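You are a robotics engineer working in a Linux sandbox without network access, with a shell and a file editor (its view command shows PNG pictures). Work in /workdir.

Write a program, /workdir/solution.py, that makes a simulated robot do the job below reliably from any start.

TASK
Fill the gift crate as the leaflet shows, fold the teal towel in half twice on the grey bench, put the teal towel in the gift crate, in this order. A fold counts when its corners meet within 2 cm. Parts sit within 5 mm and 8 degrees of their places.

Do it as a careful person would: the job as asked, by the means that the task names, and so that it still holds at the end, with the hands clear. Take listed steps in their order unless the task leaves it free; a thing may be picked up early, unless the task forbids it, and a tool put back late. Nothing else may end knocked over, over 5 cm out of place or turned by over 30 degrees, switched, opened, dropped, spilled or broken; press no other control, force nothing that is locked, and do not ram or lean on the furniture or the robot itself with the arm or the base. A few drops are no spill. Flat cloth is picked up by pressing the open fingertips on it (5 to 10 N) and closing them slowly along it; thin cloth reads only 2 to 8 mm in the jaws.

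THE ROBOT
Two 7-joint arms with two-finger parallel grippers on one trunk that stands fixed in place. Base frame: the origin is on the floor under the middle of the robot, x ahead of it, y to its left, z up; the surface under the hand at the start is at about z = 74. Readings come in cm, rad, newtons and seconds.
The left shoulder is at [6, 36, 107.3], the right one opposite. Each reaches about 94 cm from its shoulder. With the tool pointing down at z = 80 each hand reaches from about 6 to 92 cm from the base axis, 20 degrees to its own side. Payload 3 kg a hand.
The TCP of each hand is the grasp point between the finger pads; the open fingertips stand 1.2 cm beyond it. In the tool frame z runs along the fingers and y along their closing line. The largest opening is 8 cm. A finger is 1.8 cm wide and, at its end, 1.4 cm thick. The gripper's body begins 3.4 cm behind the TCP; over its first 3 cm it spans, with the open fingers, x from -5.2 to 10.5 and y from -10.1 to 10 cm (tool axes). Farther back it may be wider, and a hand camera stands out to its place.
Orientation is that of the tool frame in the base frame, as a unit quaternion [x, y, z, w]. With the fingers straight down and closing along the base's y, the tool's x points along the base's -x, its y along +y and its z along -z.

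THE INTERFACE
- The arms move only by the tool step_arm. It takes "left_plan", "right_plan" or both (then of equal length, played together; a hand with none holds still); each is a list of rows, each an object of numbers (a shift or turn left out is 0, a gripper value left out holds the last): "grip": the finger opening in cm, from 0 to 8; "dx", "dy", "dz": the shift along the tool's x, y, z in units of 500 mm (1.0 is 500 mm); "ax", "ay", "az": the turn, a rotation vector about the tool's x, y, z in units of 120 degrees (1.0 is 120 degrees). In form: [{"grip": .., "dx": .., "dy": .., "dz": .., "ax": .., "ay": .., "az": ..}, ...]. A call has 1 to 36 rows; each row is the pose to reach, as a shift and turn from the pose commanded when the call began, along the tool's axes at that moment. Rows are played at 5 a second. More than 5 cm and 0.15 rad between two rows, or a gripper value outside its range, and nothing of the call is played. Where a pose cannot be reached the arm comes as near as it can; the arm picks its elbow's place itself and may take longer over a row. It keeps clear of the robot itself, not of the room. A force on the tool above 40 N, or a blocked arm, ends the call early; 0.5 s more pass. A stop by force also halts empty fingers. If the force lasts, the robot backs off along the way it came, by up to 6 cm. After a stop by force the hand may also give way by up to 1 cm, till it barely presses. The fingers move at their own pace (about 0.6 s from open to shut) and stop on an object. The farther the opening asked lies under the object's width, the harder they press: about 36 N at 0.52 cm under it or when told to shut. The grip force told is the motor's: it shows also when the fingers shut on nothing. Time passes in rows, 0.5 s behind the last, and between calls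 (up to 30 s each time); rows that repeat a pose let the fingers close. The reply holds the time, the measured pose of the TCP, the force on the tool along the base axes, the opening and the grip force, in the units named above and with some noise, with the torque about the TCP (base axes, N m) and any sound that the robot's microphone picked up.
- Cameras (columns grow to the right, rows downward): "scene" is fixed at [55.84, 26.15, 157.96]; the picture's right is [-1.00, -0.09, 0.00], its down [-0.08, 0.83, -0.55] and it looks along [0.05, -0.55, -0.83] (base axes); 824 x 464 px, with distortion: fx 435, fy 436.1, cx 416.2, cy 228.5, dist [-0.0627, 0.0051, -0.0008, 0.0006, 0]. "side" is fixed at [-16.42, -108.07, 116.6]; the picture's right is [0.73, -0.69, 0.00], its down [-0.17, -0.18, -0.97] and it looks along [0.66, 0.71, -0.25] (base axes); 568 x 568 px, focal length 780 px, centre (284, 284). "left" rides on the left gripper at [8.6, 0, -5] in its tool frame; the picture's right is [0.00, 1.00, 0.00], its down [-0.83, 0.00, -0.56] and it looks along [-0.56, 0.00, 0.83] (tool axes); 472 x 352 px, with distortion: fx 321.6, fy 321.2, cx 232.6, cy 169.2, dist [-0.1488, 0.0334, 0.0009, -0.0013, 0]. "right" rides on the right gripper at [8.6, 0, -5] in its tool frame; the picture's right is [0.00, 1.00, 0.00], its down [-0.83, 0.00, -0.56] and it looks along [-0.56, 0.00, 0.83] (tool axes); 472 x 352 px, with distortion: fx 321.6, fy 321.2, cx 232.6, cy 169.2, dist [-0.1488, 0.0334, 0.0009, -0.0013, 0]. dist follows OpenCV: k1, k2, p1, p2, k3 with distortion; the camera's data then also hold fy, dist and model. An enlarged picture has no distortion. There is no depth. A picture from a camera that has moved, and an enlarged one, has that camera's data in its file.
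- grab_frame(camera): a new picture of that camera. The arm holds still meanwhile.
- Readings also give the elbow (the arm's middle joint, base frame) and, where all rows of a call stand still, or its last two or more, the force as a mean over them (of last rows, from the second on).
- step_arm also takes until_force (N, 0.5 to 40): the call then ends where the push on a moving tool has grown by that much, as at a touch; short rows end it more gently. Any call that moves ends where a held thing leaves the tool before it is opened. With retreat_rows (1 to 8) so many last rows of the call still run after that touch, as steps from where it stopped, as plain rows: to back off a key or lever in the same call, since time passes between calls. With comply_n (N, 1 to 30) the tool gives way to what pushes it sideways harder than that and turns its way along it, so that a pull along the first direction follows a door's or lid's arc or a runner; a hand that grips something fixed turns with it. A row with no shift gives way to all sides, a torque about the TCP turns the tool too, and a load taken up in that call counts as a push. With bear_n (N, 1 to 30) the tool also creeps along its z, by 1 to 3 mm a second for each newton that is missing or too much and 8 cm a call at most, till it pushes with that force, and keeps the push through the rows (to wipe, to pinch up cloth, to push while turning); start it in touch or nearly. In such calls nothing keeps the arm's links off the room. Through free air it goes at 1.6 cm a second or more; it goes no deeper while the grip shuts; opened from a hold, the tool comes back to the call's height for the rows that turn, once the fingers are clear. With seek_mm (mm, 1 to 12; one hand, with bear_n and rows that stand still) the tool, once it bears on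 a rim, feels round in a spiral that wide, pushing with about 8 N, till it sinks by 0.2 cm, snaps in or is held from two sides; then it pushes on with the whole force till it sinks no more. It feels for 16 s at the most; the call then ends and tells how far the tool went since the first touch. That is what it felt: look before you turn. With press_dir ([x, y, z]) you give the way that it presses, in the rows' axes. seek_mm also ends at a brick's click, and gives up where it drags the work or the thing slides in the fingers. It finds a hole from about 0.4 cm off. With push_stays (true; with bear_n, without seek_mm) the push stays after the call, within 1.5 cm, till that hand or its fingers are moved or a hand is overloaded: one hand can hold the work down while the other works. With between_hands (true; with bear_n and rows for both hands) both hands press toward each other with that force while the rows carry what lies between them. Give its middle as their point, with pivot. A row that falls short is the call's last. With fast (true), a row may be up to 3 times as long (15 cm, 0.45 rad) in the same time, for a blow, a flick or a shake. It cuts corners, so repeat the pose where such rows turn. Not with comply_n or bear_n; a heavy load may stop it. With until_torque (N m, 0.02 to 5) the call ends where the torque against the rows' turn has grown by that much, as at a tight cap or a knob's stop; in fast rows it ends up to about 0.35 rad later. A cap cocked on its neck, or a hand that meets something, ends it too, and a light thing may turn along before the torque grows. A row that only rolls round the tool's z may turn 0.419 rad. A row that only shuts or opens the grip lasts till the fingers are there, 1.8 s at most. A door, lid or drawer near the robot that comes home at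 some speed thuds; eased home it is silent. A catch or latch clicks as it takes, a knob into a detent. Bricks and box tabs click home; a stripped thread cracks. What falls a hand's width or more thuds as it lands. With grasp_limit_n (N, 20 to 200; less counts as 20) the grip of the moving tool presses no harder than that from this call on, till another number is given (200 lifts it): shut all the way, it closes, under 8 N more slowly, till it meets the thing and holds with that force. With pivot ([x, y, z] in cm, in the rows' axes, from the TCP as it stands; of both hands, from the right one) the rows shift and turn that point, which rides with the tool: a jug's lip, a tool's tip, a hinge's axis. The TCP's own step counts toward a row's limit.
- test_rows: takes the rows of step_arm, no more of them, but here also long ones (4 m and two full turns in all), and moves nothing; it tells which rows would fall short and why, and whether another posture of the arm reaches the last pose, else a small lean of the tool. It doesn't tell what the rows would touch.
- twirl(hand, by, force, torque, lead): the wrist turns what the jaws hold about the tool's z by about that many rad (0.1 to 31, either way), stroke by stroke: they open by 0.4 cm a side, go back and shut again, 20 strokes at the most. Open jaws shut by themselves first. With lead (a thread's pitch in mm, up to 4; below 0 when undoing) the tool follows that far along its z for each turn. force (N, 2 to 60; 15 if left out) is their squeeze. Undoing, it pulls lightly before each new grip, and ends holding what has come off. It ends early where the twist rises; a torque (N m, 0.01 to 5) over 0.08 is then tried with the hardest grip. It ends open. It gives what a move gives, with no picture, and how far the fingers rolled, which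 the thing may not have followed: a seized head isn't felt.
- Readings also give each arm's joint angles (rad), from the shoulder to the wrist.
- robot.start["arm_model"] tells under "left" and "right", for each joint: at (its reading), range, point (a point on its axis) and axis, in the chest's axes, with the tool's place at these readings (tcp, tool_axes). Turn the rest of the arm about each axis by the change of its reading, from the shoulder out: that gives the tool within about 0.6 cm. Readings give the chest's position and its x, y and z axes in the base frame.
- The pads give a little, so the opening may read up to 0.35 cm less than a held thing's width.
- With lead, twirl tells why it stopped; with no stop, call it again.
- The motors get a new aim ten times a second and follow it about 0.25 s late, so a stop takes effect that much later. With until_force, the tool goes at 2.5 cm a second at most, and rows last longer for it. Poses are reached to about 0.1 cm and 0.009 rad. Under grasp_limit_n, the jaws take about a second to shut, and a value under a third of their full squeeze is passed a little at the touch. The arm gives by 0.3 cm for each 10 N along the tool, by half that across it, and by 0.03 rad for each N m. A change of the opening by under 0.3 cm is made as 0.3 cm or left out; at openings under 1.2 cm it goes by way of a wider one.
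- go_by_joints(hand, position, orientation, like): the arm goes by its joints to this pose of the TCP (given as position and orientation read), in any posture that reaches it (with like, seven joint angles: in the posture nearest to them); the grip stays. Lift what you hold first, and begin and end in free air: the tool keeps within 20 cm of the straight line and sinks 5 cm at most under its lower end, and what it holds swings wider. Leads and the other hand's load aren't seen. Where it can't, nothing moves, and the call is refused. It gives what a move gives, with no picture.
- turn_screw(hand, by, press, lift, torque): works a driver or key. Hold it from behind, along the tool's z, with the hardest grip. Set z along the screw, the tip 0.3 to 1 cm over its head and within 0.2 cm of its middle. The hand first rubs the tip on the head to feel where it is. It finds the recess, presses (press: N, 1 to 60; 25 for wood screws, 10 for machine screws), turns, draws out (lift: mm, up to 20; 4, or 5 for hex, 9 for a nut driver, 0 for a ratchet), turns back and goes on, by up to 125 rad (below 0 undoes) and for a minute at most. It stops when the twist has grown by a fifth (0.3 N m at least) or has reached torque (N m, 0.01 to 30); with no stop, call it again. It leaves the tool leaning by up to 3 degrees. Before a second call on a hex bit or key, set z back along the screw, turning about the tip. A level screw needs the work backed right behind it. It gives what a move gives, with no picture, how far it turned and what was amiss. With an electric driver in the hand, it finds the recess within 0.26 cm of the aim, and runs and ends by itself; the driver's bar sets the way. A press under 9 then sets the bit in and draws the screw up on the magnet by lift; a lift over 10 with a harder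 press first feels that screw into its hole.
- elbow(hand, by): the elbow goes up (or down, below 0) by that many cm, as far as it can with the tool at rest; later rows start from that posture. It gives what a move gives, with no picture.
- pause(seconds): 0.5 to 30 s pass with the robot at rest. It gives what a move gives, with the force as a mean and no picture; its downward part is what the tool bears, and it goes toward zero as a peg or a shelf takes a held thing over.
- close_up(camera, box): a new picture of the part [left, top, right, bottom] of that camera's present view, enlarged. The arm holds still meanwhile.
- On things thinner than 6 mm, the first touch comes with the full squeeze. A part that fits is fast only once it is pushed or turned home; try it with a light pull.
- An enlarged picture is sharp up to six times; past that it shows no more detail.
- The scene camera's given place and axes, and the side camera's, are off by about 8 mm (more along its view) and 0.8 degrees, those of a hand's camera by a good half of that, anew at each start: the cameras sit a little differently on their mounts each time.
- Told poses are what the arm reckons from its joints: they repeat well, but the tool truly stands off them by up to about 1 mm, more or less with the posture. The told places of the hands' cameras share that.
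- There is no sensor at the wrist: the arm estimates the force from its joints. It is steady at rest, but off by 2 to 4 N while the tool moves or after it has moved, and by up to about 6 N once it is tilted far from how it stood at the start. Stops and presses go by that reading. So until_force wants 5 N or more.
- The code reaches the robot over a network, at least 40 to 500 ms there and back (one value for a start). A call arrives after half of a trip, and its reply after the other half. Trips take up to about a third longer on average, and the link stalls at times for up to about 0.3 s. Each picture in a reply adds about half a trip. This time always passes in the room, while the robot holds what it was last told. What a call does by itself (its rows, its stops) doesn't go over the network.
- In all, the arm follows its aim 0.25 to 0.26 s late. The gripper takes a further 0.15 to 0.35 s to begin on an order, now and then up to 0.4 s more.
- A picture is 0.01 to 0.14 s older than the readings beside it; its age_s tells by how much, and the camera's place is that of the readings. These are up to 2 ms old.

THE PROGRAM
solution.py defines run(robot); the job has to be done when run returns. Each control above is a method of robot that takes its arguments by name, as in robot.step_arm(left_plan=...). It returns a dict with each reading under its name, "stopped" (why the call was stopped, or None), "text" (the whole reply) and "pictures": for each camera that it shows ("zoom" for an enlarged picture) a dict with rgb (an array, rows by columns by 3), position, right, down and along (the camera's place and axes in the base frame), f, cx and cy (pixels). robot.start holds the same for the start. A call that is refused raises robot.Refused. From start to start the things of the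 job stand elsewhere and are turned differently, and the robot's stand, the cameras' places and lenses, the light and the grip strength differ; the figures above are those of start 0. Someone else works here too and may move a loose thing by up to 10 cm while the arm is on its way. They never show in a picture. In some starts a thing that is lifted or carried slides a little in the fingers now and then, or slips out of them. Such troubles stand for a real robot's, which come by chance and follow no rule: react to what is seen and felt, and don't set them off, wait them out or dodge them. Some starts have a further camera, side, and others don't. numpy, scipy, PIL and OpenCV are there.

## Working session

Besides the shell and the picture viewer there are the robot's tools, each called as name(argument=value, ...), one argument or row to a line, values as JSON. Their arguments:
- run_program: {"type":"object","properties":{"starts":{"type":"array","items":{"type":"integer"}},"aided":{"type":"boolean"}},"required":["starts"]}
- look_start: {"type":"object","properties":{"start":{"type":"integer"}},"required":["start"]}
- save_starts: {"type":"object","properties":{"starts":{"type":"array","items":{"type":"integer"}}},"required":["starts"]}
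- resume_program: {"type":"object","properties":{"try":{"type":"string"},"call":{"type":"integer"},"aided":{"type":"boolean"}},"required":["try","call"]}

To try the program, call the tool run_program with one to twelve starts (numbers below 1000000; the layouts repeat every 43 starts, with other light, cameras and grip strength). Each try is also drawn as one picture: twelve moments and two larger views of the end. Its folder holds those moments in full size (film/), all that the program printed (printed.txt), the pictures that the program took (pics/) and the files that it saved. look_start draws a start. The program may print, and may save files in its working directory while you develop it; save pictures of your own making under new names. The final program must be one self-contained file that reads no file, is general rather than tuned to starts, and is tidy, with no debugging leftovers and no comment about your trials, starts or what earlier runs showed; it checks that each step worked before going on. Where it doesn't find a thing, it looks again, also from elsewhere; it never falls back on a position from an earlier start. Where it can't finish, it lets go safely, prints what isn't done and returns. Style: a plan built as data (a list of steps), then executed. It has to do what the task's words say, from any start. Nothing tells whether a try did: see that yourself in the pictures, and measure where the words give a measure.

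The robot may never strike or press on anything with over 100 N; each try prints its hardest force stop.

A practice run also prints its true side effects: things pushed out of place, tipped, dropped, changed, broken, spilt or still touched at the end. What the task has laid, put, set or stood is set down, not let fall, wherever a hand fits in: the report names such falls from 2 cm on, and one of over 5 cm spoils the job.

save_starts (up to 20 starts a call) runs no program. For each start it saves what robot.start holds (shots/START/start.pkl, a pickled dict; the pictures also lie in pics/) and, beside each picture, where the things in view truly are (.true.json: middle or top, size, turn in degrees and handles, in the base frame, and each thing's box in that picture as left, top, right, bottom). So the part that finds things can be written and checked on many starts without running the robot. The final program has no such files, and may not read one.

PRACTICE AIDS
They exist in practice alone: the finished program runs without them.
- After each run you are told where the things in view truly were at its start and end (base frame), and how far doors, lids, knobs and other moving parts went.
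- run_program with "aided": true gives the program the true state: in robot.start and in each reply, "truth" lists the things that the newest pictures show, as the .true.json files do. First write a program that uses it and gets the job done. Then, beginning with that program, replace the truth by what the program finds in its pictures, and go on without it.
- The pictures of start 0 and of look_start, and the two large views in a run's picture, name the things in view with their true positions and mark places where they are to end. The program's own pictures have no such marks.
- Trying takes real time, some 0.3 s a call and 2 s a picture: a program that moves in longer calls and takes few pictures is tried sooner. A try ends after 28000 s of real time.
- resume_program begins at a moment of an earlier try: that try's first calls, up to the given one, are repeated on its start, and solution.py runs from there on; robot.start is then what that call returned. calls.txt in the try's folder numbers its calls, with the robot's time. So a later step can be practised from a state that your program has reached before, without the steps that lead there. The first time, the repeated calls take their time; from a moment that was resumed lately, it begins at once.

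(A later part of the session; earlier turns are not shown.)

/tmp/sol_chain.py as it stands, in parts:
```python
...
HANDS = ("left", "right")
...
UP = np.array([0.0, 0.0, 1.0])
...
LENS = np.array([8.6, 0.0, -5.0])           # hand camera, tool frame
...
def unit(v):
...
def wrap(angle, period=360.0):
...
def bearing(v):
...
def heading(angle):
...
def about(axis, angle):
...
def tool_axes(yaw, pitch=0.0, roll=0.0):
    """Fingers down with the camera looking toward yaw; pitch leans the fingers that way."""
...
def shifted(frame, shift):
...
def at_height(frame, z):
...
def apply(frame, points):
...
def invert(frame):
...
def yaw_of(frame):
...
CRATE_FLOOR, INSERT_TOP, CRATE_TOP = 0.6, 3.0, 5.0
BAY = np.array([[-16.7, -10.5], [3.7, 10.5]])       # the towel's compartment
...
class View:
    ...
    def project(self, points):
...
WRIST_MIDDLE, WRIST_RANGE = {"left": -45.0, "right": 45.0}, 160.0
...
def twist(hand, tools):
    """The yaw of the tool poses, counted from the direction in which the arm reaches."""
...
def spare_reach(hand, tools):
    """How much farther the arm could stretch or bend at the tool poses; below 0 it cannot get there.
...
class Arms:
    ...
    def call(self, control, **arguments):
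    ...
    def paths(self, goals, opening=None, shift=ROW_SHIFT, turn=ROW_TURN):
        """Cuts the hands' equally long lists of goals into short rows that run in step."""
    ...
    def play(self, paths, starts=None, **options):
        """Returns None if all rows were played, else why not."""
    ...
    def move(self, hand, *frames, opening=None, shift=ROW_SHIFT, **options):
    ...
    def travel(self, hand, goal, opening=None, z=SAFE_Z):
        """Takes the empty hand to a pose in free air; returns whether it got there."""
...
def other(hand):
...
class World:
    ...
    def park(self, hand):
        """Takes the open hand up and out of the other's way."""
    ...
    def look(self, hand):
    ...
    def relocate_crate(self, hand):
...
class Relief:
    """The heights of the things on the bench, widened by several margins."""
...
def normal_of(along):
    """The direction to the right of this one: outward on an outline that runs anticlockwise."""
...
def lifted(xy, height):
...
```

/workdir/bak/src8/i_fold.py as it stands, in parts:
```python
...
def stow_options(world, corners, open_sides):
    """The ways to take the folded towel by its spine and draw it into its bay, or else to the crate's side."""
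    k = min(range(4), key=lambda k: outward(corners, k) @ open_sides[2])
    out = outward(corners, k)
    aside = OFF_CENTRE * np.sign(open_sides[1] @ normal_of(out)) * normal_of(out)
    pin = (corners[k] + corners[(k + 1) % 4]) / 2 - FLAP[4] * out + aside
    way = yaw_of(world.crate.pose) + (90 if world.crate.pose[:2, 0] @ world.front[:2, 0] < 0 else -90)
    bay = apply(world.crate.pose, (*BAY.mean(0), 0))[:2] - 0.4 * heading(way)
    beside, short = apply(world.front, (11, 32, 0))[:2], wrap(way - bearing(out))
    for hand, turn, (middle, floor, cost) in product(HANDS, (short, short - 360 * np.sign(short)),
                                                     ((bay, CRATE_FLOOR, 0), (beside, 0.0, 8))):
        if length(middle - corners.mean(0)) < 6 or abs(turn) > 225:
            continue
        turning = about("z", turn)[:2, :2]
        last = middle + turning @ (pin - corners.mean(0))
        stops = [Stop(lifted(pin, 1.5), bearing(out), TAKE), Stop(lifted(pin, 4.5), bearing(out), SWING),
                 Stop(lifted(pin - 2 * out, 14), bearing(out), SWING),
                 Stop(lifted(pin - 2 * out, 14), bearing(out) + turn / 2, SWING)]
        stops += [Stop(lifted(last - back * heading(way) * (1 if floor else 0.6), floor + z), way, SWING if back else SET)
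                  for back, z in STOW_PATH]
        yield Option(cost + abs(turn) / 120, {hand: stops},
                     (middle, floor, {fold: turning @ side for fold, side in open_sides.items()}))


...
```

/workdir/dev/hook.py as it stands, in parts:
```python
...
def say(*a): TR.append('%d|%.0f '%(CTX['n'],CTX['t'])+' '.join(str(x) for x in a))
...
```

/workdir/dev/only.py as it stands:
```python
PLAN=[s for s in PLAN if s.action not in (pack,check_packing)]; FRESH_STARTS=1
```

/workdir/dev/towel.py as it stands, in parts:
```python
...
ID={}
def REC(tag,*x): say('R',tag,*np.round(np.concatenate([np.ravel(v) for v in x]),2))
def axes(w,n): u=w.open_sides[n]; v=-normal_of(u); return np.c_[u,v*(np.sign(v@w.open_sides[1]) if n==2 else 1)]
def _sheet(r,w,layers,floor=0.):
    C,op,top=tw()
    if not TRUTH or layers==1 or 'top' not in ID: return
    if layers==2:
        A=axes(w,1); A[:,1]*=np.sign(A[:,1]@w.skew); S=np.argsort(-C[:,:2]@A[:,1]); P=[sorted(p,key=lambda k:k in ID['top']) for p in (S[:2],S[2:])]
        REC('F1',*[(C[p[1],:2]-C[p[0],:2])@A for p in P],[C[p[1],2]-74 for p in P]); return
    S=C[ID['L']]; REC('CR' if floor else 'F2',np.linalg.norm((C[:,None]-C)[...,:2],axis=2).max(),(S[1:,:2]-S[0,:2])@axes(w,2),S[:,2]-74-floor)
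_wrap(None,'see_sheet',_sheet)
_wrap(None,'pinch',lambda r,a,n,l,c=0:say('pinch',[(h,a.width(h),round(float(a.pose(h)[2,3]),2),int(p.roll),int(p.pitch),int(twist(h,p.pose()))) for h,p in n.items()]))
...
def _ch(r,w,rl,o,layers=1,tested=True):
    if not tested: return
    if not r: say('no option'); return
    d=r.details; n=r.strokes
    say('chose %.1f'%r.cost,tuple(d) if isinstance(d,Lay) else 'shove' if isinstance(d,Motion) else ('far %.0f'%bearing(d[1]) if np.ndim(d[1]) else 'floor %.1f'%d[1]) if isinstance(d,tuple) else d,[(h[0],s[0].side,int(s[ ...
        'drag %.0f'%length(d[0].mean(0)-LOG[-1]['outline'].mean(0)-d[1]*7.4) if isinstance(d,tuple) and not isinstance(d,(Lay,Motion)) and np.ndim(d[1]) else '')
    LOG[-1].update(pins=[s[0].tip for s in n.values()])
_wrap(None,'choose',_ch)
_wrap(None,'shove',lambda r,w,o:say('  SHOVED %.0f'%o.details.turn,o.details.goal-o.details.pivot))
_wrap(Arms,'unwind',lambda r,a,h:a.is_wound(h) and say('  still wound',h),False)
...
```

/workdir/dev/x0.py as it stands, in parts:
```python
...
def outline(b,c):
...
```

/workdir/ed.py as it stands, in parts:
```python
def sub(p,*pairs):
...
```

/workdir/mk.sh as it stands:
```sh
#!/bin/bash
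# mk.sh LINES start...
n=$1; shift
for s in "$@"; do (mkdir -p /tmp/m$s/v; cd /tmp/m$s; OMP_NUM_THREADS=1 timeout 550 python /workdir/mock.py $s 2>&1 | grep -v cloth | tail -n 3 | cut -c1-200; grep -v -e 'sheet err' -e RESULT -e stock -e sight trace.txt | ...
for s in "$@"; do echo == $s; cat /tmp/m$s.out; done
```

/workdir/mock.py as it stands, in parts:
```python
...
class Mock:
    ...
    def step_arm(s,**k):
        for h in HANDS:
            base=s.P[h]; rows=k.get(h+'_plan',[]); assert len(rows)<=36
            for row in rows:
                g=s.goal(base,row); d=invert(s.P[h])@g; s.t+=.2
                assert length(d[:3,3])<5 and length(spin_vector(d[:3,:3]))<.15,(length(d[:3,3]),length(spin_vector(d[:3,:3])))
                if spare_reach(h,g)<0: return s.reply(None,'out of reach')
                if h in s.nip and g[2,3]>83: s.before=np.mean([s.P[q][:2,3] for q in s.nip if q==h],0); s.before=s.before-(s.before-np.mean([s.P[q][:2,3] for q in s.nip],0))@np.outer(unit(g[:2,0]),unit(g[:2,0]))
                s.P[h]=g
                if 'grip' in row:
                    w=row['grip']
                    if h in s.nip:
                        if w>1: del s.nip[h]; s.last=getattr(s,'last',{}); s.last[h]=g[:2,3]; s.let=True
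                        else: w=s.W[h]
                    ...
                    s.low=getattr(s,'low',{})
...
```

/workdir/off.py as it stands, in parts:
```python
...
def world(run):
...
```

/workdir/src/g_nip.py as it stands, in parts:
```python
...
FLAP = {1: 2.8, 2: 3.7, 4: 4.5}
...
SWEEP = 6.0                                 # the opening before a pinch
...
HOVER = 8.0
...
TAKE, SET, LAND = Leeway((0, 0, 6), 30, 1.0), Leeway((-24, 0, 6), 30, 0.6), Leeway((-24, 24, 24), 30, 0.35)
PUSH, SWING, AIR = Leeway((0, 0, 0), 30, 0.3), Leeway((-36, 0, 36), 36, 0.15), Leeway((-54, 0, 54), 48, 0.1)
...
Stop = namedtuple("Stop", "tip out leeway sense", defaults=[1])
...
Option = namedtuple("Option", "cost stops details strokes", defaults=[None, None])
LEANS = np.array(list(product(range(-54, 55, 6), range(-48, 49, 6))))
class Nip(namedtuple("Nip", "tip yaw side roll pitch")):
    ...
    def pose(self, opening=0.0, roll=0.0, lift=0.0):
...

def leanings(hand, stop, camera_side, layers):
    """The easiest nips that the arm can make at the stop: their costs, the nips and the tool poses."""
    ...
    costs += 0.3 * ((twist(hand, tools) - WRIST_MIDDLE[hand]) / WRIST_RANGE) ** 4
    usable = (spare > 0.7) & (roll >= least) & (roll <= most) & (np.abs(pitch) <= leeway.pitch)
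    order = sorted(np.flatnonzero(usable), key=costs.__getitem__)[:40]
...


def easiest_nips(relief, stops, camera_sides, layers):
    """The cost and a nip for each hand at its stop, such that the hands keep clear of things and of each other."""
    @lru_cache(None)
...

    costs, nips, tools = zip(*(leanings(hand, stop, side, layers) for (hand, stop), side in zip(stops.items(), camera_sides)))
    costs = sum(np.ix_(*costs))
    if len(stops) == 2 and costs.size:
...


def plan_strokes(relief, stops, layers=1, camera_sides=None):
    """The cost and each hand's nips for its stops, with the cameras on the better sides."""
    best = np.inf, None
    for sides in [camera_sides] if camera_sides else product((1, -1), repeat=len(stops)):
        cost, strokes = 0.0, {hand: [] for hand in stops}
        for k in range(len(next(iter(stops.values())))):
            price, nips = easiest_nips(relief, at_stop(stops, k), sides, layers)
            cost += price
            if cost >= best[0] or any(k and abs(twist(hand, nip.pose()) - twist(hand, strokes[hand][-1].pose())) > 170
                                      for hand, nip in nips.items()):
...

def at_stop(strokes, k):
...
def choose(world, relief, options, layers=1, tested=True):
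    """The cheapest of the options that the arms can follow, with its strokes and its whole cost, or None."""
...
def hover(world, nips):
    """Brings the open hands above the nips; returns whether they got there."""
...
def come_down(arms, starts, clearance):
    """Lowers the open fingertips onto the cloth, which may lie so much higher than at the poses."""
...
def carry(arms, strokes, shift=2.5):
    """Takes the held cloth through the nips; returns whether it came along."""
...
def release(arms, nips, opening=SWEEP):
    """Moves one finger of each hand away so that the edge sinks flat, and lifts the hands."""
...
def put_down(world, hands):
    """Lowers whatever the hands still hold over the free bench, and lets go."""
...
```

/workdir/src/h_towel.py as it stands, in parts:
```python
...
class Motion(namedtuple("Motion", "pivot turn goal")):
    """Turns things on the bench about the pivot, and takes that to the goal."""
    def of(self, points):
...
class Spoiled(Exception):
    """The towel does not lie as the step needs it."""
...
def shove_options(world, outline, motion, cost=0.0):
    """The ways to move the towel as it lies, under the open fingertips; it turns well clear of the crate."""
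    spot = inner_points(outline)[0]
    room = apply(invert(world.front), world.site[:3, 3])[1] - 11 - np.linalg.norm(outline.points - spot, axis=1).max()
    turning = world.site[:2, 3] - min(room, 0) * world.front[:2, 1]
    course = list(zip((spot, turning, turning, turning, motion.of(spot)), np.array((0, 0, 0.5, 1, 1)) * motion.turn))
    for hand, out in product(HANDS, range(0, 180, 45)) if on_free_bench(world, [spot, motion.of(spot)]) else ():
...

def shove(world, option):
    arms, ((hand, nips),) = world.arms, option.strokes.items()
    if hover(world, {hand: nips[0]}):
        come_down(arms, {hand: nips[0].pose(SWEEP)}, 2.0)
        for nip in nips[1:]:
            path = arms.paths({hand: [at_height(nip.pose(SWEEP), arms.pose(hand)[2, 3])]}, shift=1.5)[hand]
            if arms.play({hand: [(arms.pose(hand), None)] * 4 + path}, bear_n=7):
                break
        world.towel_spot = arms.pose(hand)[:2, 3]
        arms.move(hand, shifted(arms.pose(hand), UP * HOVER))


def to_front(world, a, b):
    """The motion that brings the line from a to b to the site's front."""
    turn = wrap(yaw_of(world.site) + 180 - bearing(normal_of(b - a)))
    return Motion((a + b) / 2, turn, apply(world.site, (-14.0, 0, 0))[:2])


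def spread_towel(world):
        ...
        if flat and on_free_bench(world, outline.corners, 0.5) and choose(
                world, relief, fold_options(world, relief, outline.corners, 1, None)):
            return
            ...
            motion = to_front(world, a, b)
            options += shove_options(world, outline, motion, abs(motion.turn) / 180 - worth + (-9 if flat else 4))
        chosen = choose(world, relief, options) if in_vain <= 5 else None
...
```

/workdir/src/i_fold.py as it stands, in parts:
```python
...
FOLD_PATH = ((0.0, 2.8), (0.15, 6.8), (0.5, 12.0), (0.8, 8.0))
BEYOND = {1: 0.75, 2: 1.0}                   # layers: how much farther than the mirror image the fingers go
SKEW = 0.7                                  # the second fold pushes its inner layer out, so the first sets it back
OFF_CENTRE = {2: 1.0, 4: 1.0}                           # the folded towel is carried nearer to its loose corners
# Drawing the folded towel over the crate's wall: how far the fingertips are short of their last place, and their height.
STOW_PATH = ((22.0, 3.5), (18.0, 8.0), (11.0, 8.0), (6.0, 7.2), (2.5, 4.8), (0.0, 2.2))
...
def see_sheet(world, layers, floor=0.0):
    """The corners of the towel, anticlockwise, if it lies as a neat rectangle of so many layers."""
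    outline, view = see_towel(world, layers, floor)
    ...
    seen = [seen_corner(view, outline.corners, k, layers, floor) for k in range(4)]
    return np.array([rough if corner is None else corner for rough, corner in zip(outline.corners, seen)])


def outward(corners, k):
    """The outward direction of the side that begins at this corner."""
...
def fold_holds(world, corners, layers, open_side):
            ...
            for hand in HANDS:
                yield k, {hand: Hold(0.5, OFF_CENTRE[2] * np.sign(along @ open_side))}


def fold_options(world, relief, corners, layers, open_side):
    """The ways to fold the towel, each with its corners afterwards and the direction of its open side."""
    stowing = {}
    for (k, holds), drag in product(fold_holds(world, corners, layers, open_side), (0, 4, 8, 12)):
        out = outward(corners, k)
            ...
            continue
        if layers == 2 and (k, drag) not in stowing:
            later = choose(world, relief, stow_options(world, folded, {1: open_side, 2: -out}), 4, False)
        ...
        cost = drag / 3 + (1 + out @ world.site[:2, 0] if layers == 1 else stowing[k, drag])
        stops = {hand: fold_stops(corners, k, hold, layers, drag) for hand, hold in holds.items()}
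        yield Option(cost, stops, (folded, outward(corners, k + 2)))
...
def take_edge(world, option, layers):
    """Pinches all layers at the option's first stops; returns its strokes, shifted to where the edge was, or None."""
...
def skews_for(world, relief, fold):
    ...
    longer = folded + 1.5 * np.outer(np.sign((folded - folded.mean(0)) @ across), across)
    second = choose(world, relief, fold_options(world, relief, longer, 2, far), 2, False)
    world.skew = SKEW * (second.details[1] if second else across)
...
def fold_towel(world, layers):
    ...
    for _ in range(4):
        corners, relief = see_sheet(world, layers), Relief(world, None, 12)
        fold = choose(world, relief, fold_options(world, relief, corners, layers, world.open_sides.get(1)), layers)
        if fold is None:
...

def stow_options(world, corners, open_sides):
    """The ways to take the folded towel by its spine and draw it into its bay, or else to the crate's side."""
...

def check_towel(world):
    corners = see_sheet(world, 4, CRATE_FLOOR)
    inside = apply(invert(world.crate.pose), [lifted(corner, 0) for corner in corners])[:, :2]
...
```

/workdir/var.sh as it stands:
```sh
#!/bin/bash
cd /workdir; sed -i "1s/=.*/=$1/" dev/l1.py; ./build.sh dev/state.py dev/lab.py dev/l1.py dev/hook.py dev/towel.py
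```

View /workdir/v/a.png

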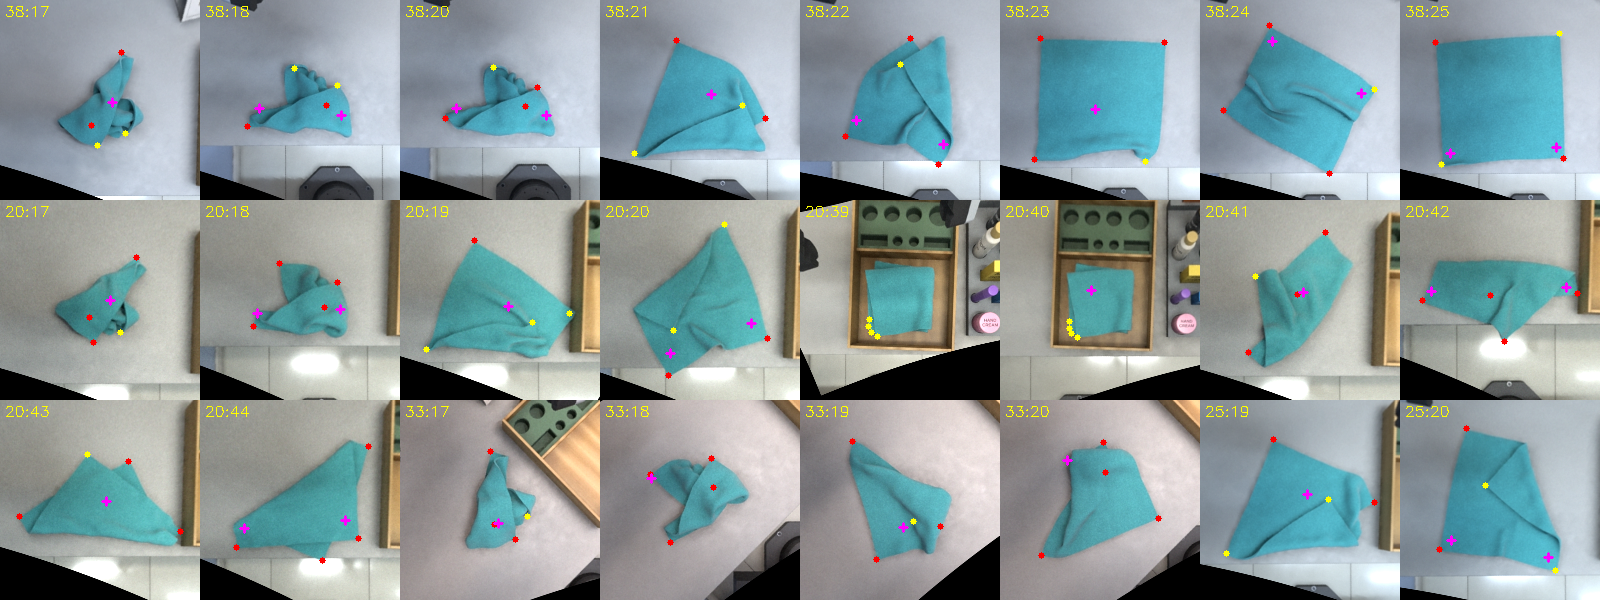

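```bash
cd /workdir
sed -n 1,110p src/b_sight.py
```

```text
# ---------------------------------------------------------------- pictures

# Ranges of hue and saturation in the plane (log R/G, log B/G), and of log brightness over the bench's.
PALETTE = {
    "red": ((-18, 8), (0.36, 2.5), (-3, 1)),
    "pink": ((14, 46), (0.17, 0.8), (-3, 1)),
    "purple": ((54, 80), (0.28, 2.0), (-3, 1)),
    "blue": ((130, 162), (0.3, 1.6), (-3, 1)),
    "teal": ((168, 187), (0.33, 1.8), (-3, 1)),
    "green": ((186, 218), (0.17, 2.5), (-3, -0.3)),
    "insert": ((208, 229), (0.19, 0.38), (-3, 0.2)),
    "yellow": ((271, 283), (0.5, 1.3), (-3, 1)),
    "cap": ((283, 293), (0.24, 0.5), (-3, 1)),
    "wood": ((299, 309), (0.24, 0.75), (-3, 1)),
    "orange": ((308, 328), (0.48, 1.3), (-3, 1)),
    "white": ((0, 360), (0, 0.07), (-0.5, 1)),
    "black": ((0, 360), (0, 0.12), (-4, -0.95)),
    "holder": ((0, 360), (0, 0.12), (-0.8, -0.2)),
    "bench": ((0, 360), (0, 0.07), (-0.5, 0.1)),
    "hand": ((0, 360), (0, 0.15), (-4, 1)),
}
MOUNT_ERROR = np.array([0.5, 0.5, 0.5, 0.009, 0.009, 0.009])
THIN = 3                                    # region maps take every third pixel


def tint_of(rgb):
    """Log R/G, log B/G, log brightness, and whether the pixel is burnt out."""
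    red, green, blue = np.moveaxis(np.log(rgb + 4), -1, 0)
    return np.stack([red - green, blue - green, np.log(rgb.mean(-1) + 4), rgb.max(-1) > 249], -1)


def likeness(tint, colour, by_brightness=True):
    """How well the tints fit the colour, from 0 to 1."""
    hues, (dull, vivid), levels = PALETTE[colour]
    u, v, level, burnt = np.moveaxis(tint, -1, 0)
    saturation = np.hypot(u, v)
    hue = np.abs(wrap(np.degrees(np.arctan2(v, u)) - np.mean(hues))) - np.ptp(hues) / 2 - 5 * burnt
    miss = (np.radians(np.maximum(hue, 0)) * saturation / 0.02) ** 2
    miss += ((saturation - np.clip(saturation, dull * (1 - 0.6 * burnt), vivid)) / 0.03) ** 2
    miss += ((level - np.clip(level, *levels)) / 0.25 * by_brightness) ** 2
    return np.maximum(1 / (1 + miss ** 2), 0.38 * burnt * (saturation < 0.1))


def likeness_each(tint, colours, by_brightness=True):
    out = np.zeros(tint.shape[:-1])
    for colour in np.unique(colours):
        out[colours == colour] = likeness(tint[colours == colour], colour, by_brightness)
    return out


def typical_tint(colour):
    hues, saturations, _ = PALETTE[colour]
    return np.r_[heading(np.mean(hues)) * 1.3 * saturations[0], 0, 0]


class Camera:
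    """What is learnt of a hand's camera: how it sits on its mount, and the tint of the grey bench."""

    def __init__(self):
        self.mount, self.grey, self.calibrated = np.zeros(6), None, False


class View:
    """One picture of a hand's camera."""

    def __init__(self, picture, camera, tool, opening):
        self.picture, self.camera, self.tool = picture, camera, tool
        self.fingers = make_hand(opening, tool, slack=0.25)
        self.rgb = cv2.GaussianBlur(picture["rgb"].astype(np.float32), (0, 0), 0.7)
        self.size = np.array(self.rgb.shape[1::-1])
        self.focal = np.array([picture["f"], picture.get("fy", picture["f"])])
        self.centre = np.array([picture["cx"], picture["cy"]])
        self.dist = np.array(picture.get("dist", np.zeros(5)), float)
        self.grid = np.stack(np.meshgrid(*(np.arange(1, n, THIN) for n in self.size)), -1)
        tint = tint_of(cv2.blur(self.rgb, (2, 2))[1::THIN, 1::THIN])
        if camera.grey is None:
            neutral = (np.abs(tint[..., :2]).max(-1) < 0.15) & (tint[..., 2] > np.median(tint[..., 2]) - 0.3)
            camera.grey = np.median(tint[neutral], axis=0) * (1, 1, 1, 0)
        self.tint = tint - camera.grey

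    @property
    def position(self):
        return self.picture["position"] + self.tool[:3, :3] @ self.camera.mount[:3]

    @property
    def axes(self):
        told = np.column_stack([self.picture[key] for key in ("right", "down", "along")])
        return spin(self.tool[:3, :3] @ self.camera.mount[3:]) @ told

    def project(self, points):
        points = np.asarray(points) + np.float32(0)
        local = (points - self.position.astype(points.dtype)) @ self.axes.astype(points.dtype)
        x, y = np.moveaxis(local[..., :2] / np.maximum(local[..., 2:], 1e-3), -1, 0)
        k1, k2, p1, p2, k3 = self.dist.tolist()
        r = np.minimum(x * x + y * y, 2.0)
        radial = 1 + r * (k1 + r * (k2 + r * k3))
        bent = np.stack([x * radial + 2 * p1 * x * y + p2 * (r + 2 * x * x),
                         y * radial + 2 * p2 * x * y + p1 * (r + 2 * y * y)], -1)
        return bent * self.focal + self.centre

    def rays(self, pixels):
        flat = ((np.asarray(pixels, float) - self.centre) / self.focal).reshape(-1, 1, 2)
        straight = cv2.undistortPoints(flat, np.eye(3), self.dist)[:, 0]
        return unit(np.column_stack([straight, np.ones(len(straight))]) @ self.axes.T)

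    def on_level(self, pixels, z):
        rays = self.rays(pixels)
        return self.position + rays * ((z - self.position[2]) / np.minimum(rays[:, 2], -1e-3))[:, None]

    def holds(self, pixels, border=2.0):
```

```bash
cd /workdir && python - <<'E'
from ed import sub
sub('src/g_nip.py',
('def leanings(hand, stop, camera_side, layers):','def leanings(hand, stop, camera_side, layers, pitches):'),
('(np.abs(pitch) <= leeway.pitch)','(np.abs(pitch) <= leeway.pitch) & np.isin(pitch, pitches)'),
('def easiest_nips(relief, stops, camera_sides, layers):','def easiest_nips(relief, stops, camera_sides, layers, pitches):'),
('''    costs, nips, tools = zip(*(leanings(hand, stop, side, layers) for (hand, stop), side in zip(stops.items(), camera_sides)))
''','''    costs, nips, tools = zip(*(leanings(hand, stop, side, layers, pitches)
                               for (hand, stop), side in zip(stops.items(), camera_sides)))
'''),
('''    """The cost and each hand's nips for its stops, with the cameras on the better sides."""
    best = np.inf, None
    for sides in [camera_sides] if camera_sides else product((1, -1), repeat=len(stops)):
''','''    """The cost and each hand's nips for its stops, with the cameras on the better sides.

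    A hand that holds several layers keeps its pitch, since twisting the held edge shifts them on each other.
    """
    best = np.inf, None
    for pitches, sides in product(sorted(range(-24, 25, 6), key=abs) if layers > 1 else [LEANS[:, 1]],
                                  [camera_sides] if camera_sides else product((1, -1), repeat=len(stops))):
'''),
('easiest_nips(relief, at_stop(stops, k), sides, layers)','easiest_nips(relief, at_stop(stops, k), sides, layers, pitches)'))
sub('src/h_towel.py',
(('''    room = apply(invert(world.front), world.site''','''    course = list('''),'''    radius = np.linalg.norm(outline.points - spot, axis=1).max()
    room = apply(invert(world.front), lifted(motion.of(spot), 0))[:2] - radius - (-3, 11)
    turning = motion.of(spot) - world.front[:2, :2] @ np.minimum(room, 0)
'''),
('(-9 if flat else 4)','4'),
(('def shove(world, option):','def to_front'),'''def shove(world, option):
    """Returns how far the hand has turned the towel."""
    arms, ((hand, nips),), turned = world.arms, option.strokes.items(), 0.0
    if hover(world, {hand: nips[0]}):
        come_down(arms, {hand: nips[0].pose(SWEEP)}, 2.0)
        for nip in nips[1:]:
            start = arms.pose(hand)
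            path = arms.paths({hand: [at_height(nip.pose(SWEEP), start[2, 3])]}, shift=1.5)[hand]
            stopped = arms.play({hand: [(start, None)] * 4 + path}, bear_n=7)
            turned += wrap(bearing(arms.pose(hand)[:2, 1]) - bearing(start[:2, 1]))
            if stopped:
                break
        world.towel_spot = arms.pose(hand)[:2, 3]
        arms.move(hand, shifted(arms.pose(hand), UP * HOVER))
    return turned


'''))
sub('src/i_fold.py',
('BEYOND = {1: 0.75, 2: 1.0} ','BEYOND = {1: 0.75, 2: 1.1} '),
('OFF_CENTRE = {2: 1.0, 4: 1.0}                           # the folded towel is carried nearer to its loose corners','OFF_CENTRE = 1.0                            # several layers are held this much nearer to their loose corners'),
('OFF_CENTRE[2] *','OFF_CENTRE *'),
('''    """The corners of the towel, anticlockwise, if it lies as a neat rectangle of so many layers."""''','''    """The towel's outline with its corners set exactly, if it lies as a neat rectangle of so many layers."""'''),
('''    return np.array([rough if corner is None else corner for rough, corner in zip(outline.corners, seen)])
''','''    outline.corners = np.array([rough if corner is None else corner for rough, corner in zip(outline.corners, seen)])
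    return outline
'''),
('def fold_options(world, relief, corners, layers, open_side):','def fold_options(world, corners, layers, open_side):'),
('    stowing = {}\n',''),
(('        if layers == 2 and (k, drag) not in stowing:','        stops = {hand: fold_stops'),'''        cost = drag / 3 + (1 + out @ world.site[:2, 0] if layers == 1 else (1 + out @ world.front[:2, 1]) / 2)
'''),
('fold_options(world, relief, longer, 2, far)','fold_options(world, longer, 2, far)'),
('''        corners, relief = see_sheet(world, layers), Relief(world, None, 12)
        fold = choose(world, relief, fold_options(world, relief, corners, layers,''','''        corners, relief = see_sheet(world, layers).corners, Relief(world, None, 12)
        fold = choose(world, relief, fold_options(world, corners, layers,'''),
(('def stow_options','def check_towel'),'''def stow_options(world, outline):
    """The ways to draw the folded towel into its bay by its spine, or else to push it to the crate's side."""
    corners, centre = outline.corners, outline.corners.mean(0)
    k = min(range(4), key=lambda k: outward(corners, k) @ world.open_sides[2])
    out = outward(corners, k)
    aside = OFF_CENTRE * np.sign(world.open_sides[1] @ normal_of(out)) * normal_of(out)
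    pin = (corners[k] + corners[(k + 1) % 4]) / 2 - FLAP[4] * out + aside
    way = yaw_of(world.crate.pose) + (90 if world.crate.pose[:2, 0] @ world.front[:2, 0] < 0 else -90)
    bay, turn = apply(world.crate.pose, (*BAY.mean(0), 0))[:2] - 0.4 * heading(way), wrap(way - bearing(out))
    last = Motion(centre, turn, bay).of(pin)
    stops = [Stop(lifted(pin, 1.5), bearing(out), TAKE), Stop(lifted(pin, 3.5), bearing(out), SET)]
    stops += [Stop(lifted(last - back * heading(way), CRATE_FLOOR + z), way, SWING if back else SET) for back, z in STOW_PATH]
    if abs(turn) < 40:
        yield from (Option(0.0, {hand: stops}) for hand in HANDS)
    yield from shove_options(world, outline, Motion(centre, turn, bay - 29 * heading(way)), 3.0)


def stow_towel(world):
    """Carries the folded towel into the crate."""
    arms = world.arms
    world.park(other(world.packer))
    world.relocate_crate(world.packer)
    for _ in range(6):
        stowing = choose(world, Relief(world, None, 12), stow_options(world, see_sheet(world, 4)), 4)
        if stowing is None:
            raise Spoiled("the folded towel cannot be taken where it lies")
        if isinstance(stowing.details, Motion):
            turning = about("z", shove(world, stowing))[:2, :2]
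            world.open_sides = {fold: turning @ side for fold, side in world.open_sides.items()}
            continue
        strokes = take_edge(world, stowing, 4)
        if strokes is None:
            continue
        (hand, raising), (_, lowering) = *strokes.items(), *stowing.strokes.items()
        if not (carry(arms, {hand: raising[1:2] + lowering[2:3]}, 1.5) and carry(arms, {hand: lowering[3:]}, 1.3)):
            put_down(world, [hand])
            raise Spoiled("the towel slipped on the way")
        release(arms, {hand: lowering[-1]}, FLAP[4])
        world.towel_spot = apply(world.crate.pose, (*BAY.mean(0), 0))[:2]
        return
    raise Spoiled("the folded towel cannot be taken")


'''),
('corners = see_sheet(world, 4, CRATE_FLOOR)','corners = see_sheet(world, 4, CRATE_FLOOR).corners'))
sub('src/h_towel.py',('fold_options(world, relief, outline.corners, 1, None)','fold_options(world, outline.corners, 1, None)'))
s=open('dev/towel.py').read()
s=s.replace("def axes(w,n): u=w.open_sides[n]; v=-normal_of(u); return np.c_[u,v*(np.sign(v@w.open_sides[1]) if n==2 else 1)]",
"""def axes(w,n,c):
    u=max((outward(c,k) for k in range(4)),key=lambda o:o@w.open_sides[n]); v=-normal_of(u); return np.c_[u,v*(np.sign(v@w.open_sides[1]) if n==2 else 1)]""")
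s=s.replace("A=axes(w,1)","A=axes(w,1,r.corners)").replace("axes(w,2)","axes(w,2,r.corners)")
s=s.replace("S[:,2]-74-floor)\n","S[:,2]-74-floor); zooms(w,r,floor)\n")
s=s.replace("def _sheet(","""def zooms(w,o,floor):
    A=axes(w,2,o.corners); c=max(o.corners,key=lambda p:p@A.sum(1)); t=lifted(c-.7*A.sum(1),floor+1.2); a=w.arms
    h=LOG[-1]['cam']; keep=dict(L=ID['L'],A=A,corners=o.corners,floor=floor)
    for name,d,el in (('top',A.sum(1),88),('diag',A.sum(1),62),('low',A.sum(1),35 if not floor else 52)):
        ray=np.r_[-unit(d)*np.cos(np.radians(el)),-np.sin(np.radians(el))]; best=None
        for yaw in range(0,360,15):
            for pitch in range(-54,55,6):
                for roll in range(-30,31,10):
                    R=tool_axes(yaw,pitch,roll); l=ray@R
                    off=np.degrees(np.arccos(l@unit([-.6,0,.8])))
                    if off<12:
                        F=pose(t-ray*26-R@LENS,R); sp=float(spare_reach(h,F)); cost=off/12+(pitch/40)**2+(roll/25)**2+abs(twist(h,F)-WRIST_MIDDLE[h])/200
                        if sp>1.5 and F[2,3]>86 and (best is None or cost<best[0]): best=cost,F
        if best is None: say('no zoom',name); continue
        a.travel(h,best[1],8); v=w.look(h); p=v.project(t[None])[0]; r=np.array([59,44])*1.25
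        z=a.call('close_up',camera=h,box=[float(x) for x in np.clip(np.r_[p-r,p+r],0,[472,352,472,352])])['pictures']['zoom']; LOG[-1].update(zoom=z,name=name,**keep)
def _sheet(""")
s=s.replace("'shove' if isinstance(d,Motion) else (","'shove' if isinstance(d,Motion) else 'floor 0.6' if d is None and layers==4 else (")
s=s.replace("say('  SHOVED %.0f'%o.details.turn,","say('  SHOVED %.0f/%.0f'%(r,o.details.turn),")
open('dev/towel.py','w').write(s)
E
./build.sh dev/hook.py dev/towel.py dev/only.py; ./mk.sh 40 8 0 | grep -v "^see\|pinch\|drift"
```

```text
== 8
Stopped: the towel does not come flat. Not done: spread the towel; fold the towel in half; fold it in half again; put the towel in the crate; check the towel in the crate
calls 747 pics 62 132s
  SHORT []
  SHORT []
site [18. 34.] 0 front [ 55.11 -18.49] -1.0 [True, True]
chose -10.8 shove [('l', -1, 0, 0, 273)] 
  SHOVED 139/139 [-16.67   3.18]
chose -7.5 (-1, -1, 1.0) [('l', -1, 18, 6, 179), ('r', 1, 24, 6, 179)] 
stretch 15.3 24.9
chose -17.5 shove [('l', -1, 0, 0, 314)] 
  SHOVED 180/180 [-18.73   0.28]
chose -17.2 (-1, -1, 1.0) [('l', -1, 18, 0, 179), ('r', 1, 24, 0, 179)] 
stretch 24.9 25.1
chose 5.6 far -1 [('l', -1, 24, 0, 0), ('r', 1, 12, 12, 0)] drag 12
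chose 5.6 far -1 [('l', -1, 24, 0, 0), ('r', 1, 12, 12, 0)] drag 12
  unseen edge LOG 27
chose 1.7 far -91 [('l', 1, 6, 0, -90)] drag 0
  RELOCATED crate
chose 3.1 shove [('l', -1, 0, 0, 313)] 
  SHOVED 179/179 [-2.97  5.63]
chose 3.0 shove [('l', 1, 0, 0, -1)] 
  SHOVED -1/-1 [-3.    5.61]
chose 3.0 shove [('l', 1, 0, 0, -1)] 
  SHOVED -1/-1 [-3.01  5.6 ]
== 0
calls 164 pics 33 32s
site [18. 40.] 0 front [ 45.41 -23.35] -2.0 [True, True]
chose -13.9 (-1, 1, 1.0) [('l', 1, 12, 0, 178), ('r', -1, 24, 0, 178)] 
stretch 18.7 25.0
chose -20.8 (-1, 1, 6.0) [('l', 1, 12, 0, 178), ('r', -1, 24, 0, 178)] 
stretch 24.7 25.0
chose 2.0 far -2 [('l', -1, 24, 0, -1), ('r', 1, 12, 12, -1)] drag 4
chose 2.0 far -2 [('l', -1, 24, 0, -1), ('r', 1, 12, 12, -1)] drag 4
  unseen edge LOG 25
chose 0.1 far 88 [('l', -1, 24, 0, 88)] drag 0
  RELOCATED crate
chose 1.4 floor 0.6 [('l', -1, -18, 6, -93)] 
end
```

```bash
cd /workdir && python - <<'E'
from ed import sub
sub('mock.py',("                s.P[h]=g\n","""                if k.get('bear_n')==7: s.cloth=apply(g@invert(s.P[h]),np.c_[s.cloth,np.full(len(s.cloth),74.)])[:,:2]
                s.P[h]=g
"""))
sub('src/i_fold.py',('def stow_options(world, outline):','def stow_options(world, outline, attempt):'),('heading(way)), 3.0)','heading(way)), 2.5 * attempt)'),
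('''    for _ in range(6):
        stowing = choose(world, Relief(world, None, 12), stow_options(world, see_sheet(world, 4)), 4)''','''    for attempt in range(1, 7):
        stowing = choose(world, Relief(world, None, 12), stow_options(world, see_sheet(world, 4), attempt), 4)'''))
E
./build.sh dev/hook.py dev/towel.py dev/only.py; ./mk.sh 40 8 23 | grep -v "^see\|pinch\|drift\|stretch\|SHORT\|(-1, "; ./mk.sh 40 29 5 | grep -v "^see\|pinch\|drift\|stretch\|SHORT\|(-1, "
```

```text
== 8
calls 202 pics 36 47s
site [18. 34.] 0 front [ 55.11 -18.49] -1.0 [True, True]
chose -10.8 shove [('l', -1, 0, 0, 273)] 
  SHOVED 139/139 [-16.67   3.18]
chose -17.5 shove [('l', -1, 0, 0, 314)] 
  SHOVED 180/180 [-18.73   0.28]
chose 5.6 far -1 [('l', -1, 24, 0, 0), ('r', 1, 12, 12, 0)] drag 12
chose 5.6 far -1 [('l', -1, 24, 0, 0), ('r', 1, 12, 12, 0)] drag 12
  unseen edge LOG 27
chose 1.7 far -91 [('l', 1, 6, 0, -90)] drag 0
  RELOCATED crate
chose 2.6 shove [('l', -1, 0, 0, 313)] 
  SHOVED 179/179 [-2.97  5.63]
chose 0.1 floor 0.6 [('r', -1, 0, 0, -91)] 
end
== 23
calls 164 pics 33 30s
site [23. 40.] -0 front [ 34.71 -19.44] 2.0 [True, True]
chose 1.9 far 2 [('l', -1, 24, 0, 1), ('r', 1, 12, 0, 1)] drag 4
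chose 1.9 far 2 [('l', -1, 24, 0, 1), ('r', 1, 12, 0, 1)] drag 4
  unseen edge LOG 25
chose 0.1 far 92 [('l', -1, 24, 0, 91)] drag 0
  RELOCATED crate
chose 0.8 floor 0.6 [('l', -1, -12, 0, -85)] 
end
== 29
Stopped: the towel does not come flat. Not done: spread the towel; fold the towel in half; fold it in half again; put the towel in the crate; check the towel in the crate
calls 403 pics 59 178s
site [20. 37.] -0 front [25.82  5.5 ] -0.0 [True, True]
chose -10.8 shove [('l', 1, 0, 0, 139)] 
  SHOVED 140/140 [-23.39  -0.05]
chose 4.5 far -0 [('l', -1, 24, 0, 0), ('r', 1, 12, 12, 0)] drag 8
chose 4.5 far -0 [('l', -1, 24, 0, 0), ('r', 1, 12, 12, 0)] drag 8
  unseen edge LOG 26
chose 1.3 far -90 [('l', 1, 24, 6, -90)] drag 0
  RELOCATED crate
  cannot 
chose 2.8 shove [('l', 1, 0, 0, -89)] 
  SHOVED -180/-180 [-9.68  2.88]
chose 0.2 floor 0.6 [('l', -1, -6, 0, -89)] 
no option
chose 0.0 None [('l', 1, 24, 0, 0)] 
  PUT DOWN
  hung
== 5
calls 181 pics 34 46s
site [18. 34.] 0 front [ 51.61 -20.29] -1.0 [True, True]
chose 3.6 far -1 [('l', -1, 24, 0, 0), ('r', 1, 12, 12, 0)] drag 8
chose 3.6 far -1 [('l', -1, 24, 0, 0), ('r', 1, 12, 12, 0)] drag 8
  unseen edge LOG 25
chose 1.7 far -91 [('l', 1, 6, 0, -90)] drag 0
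  RELOCATED crate
chose 2.7 shove [('l', -1, 0, 0, 314)] 
  SHOVED 180/180 [-7.42  5.56]
chose 0.2 floor 0.6 [('r', -1, -6, 0, -91)] 
end
```

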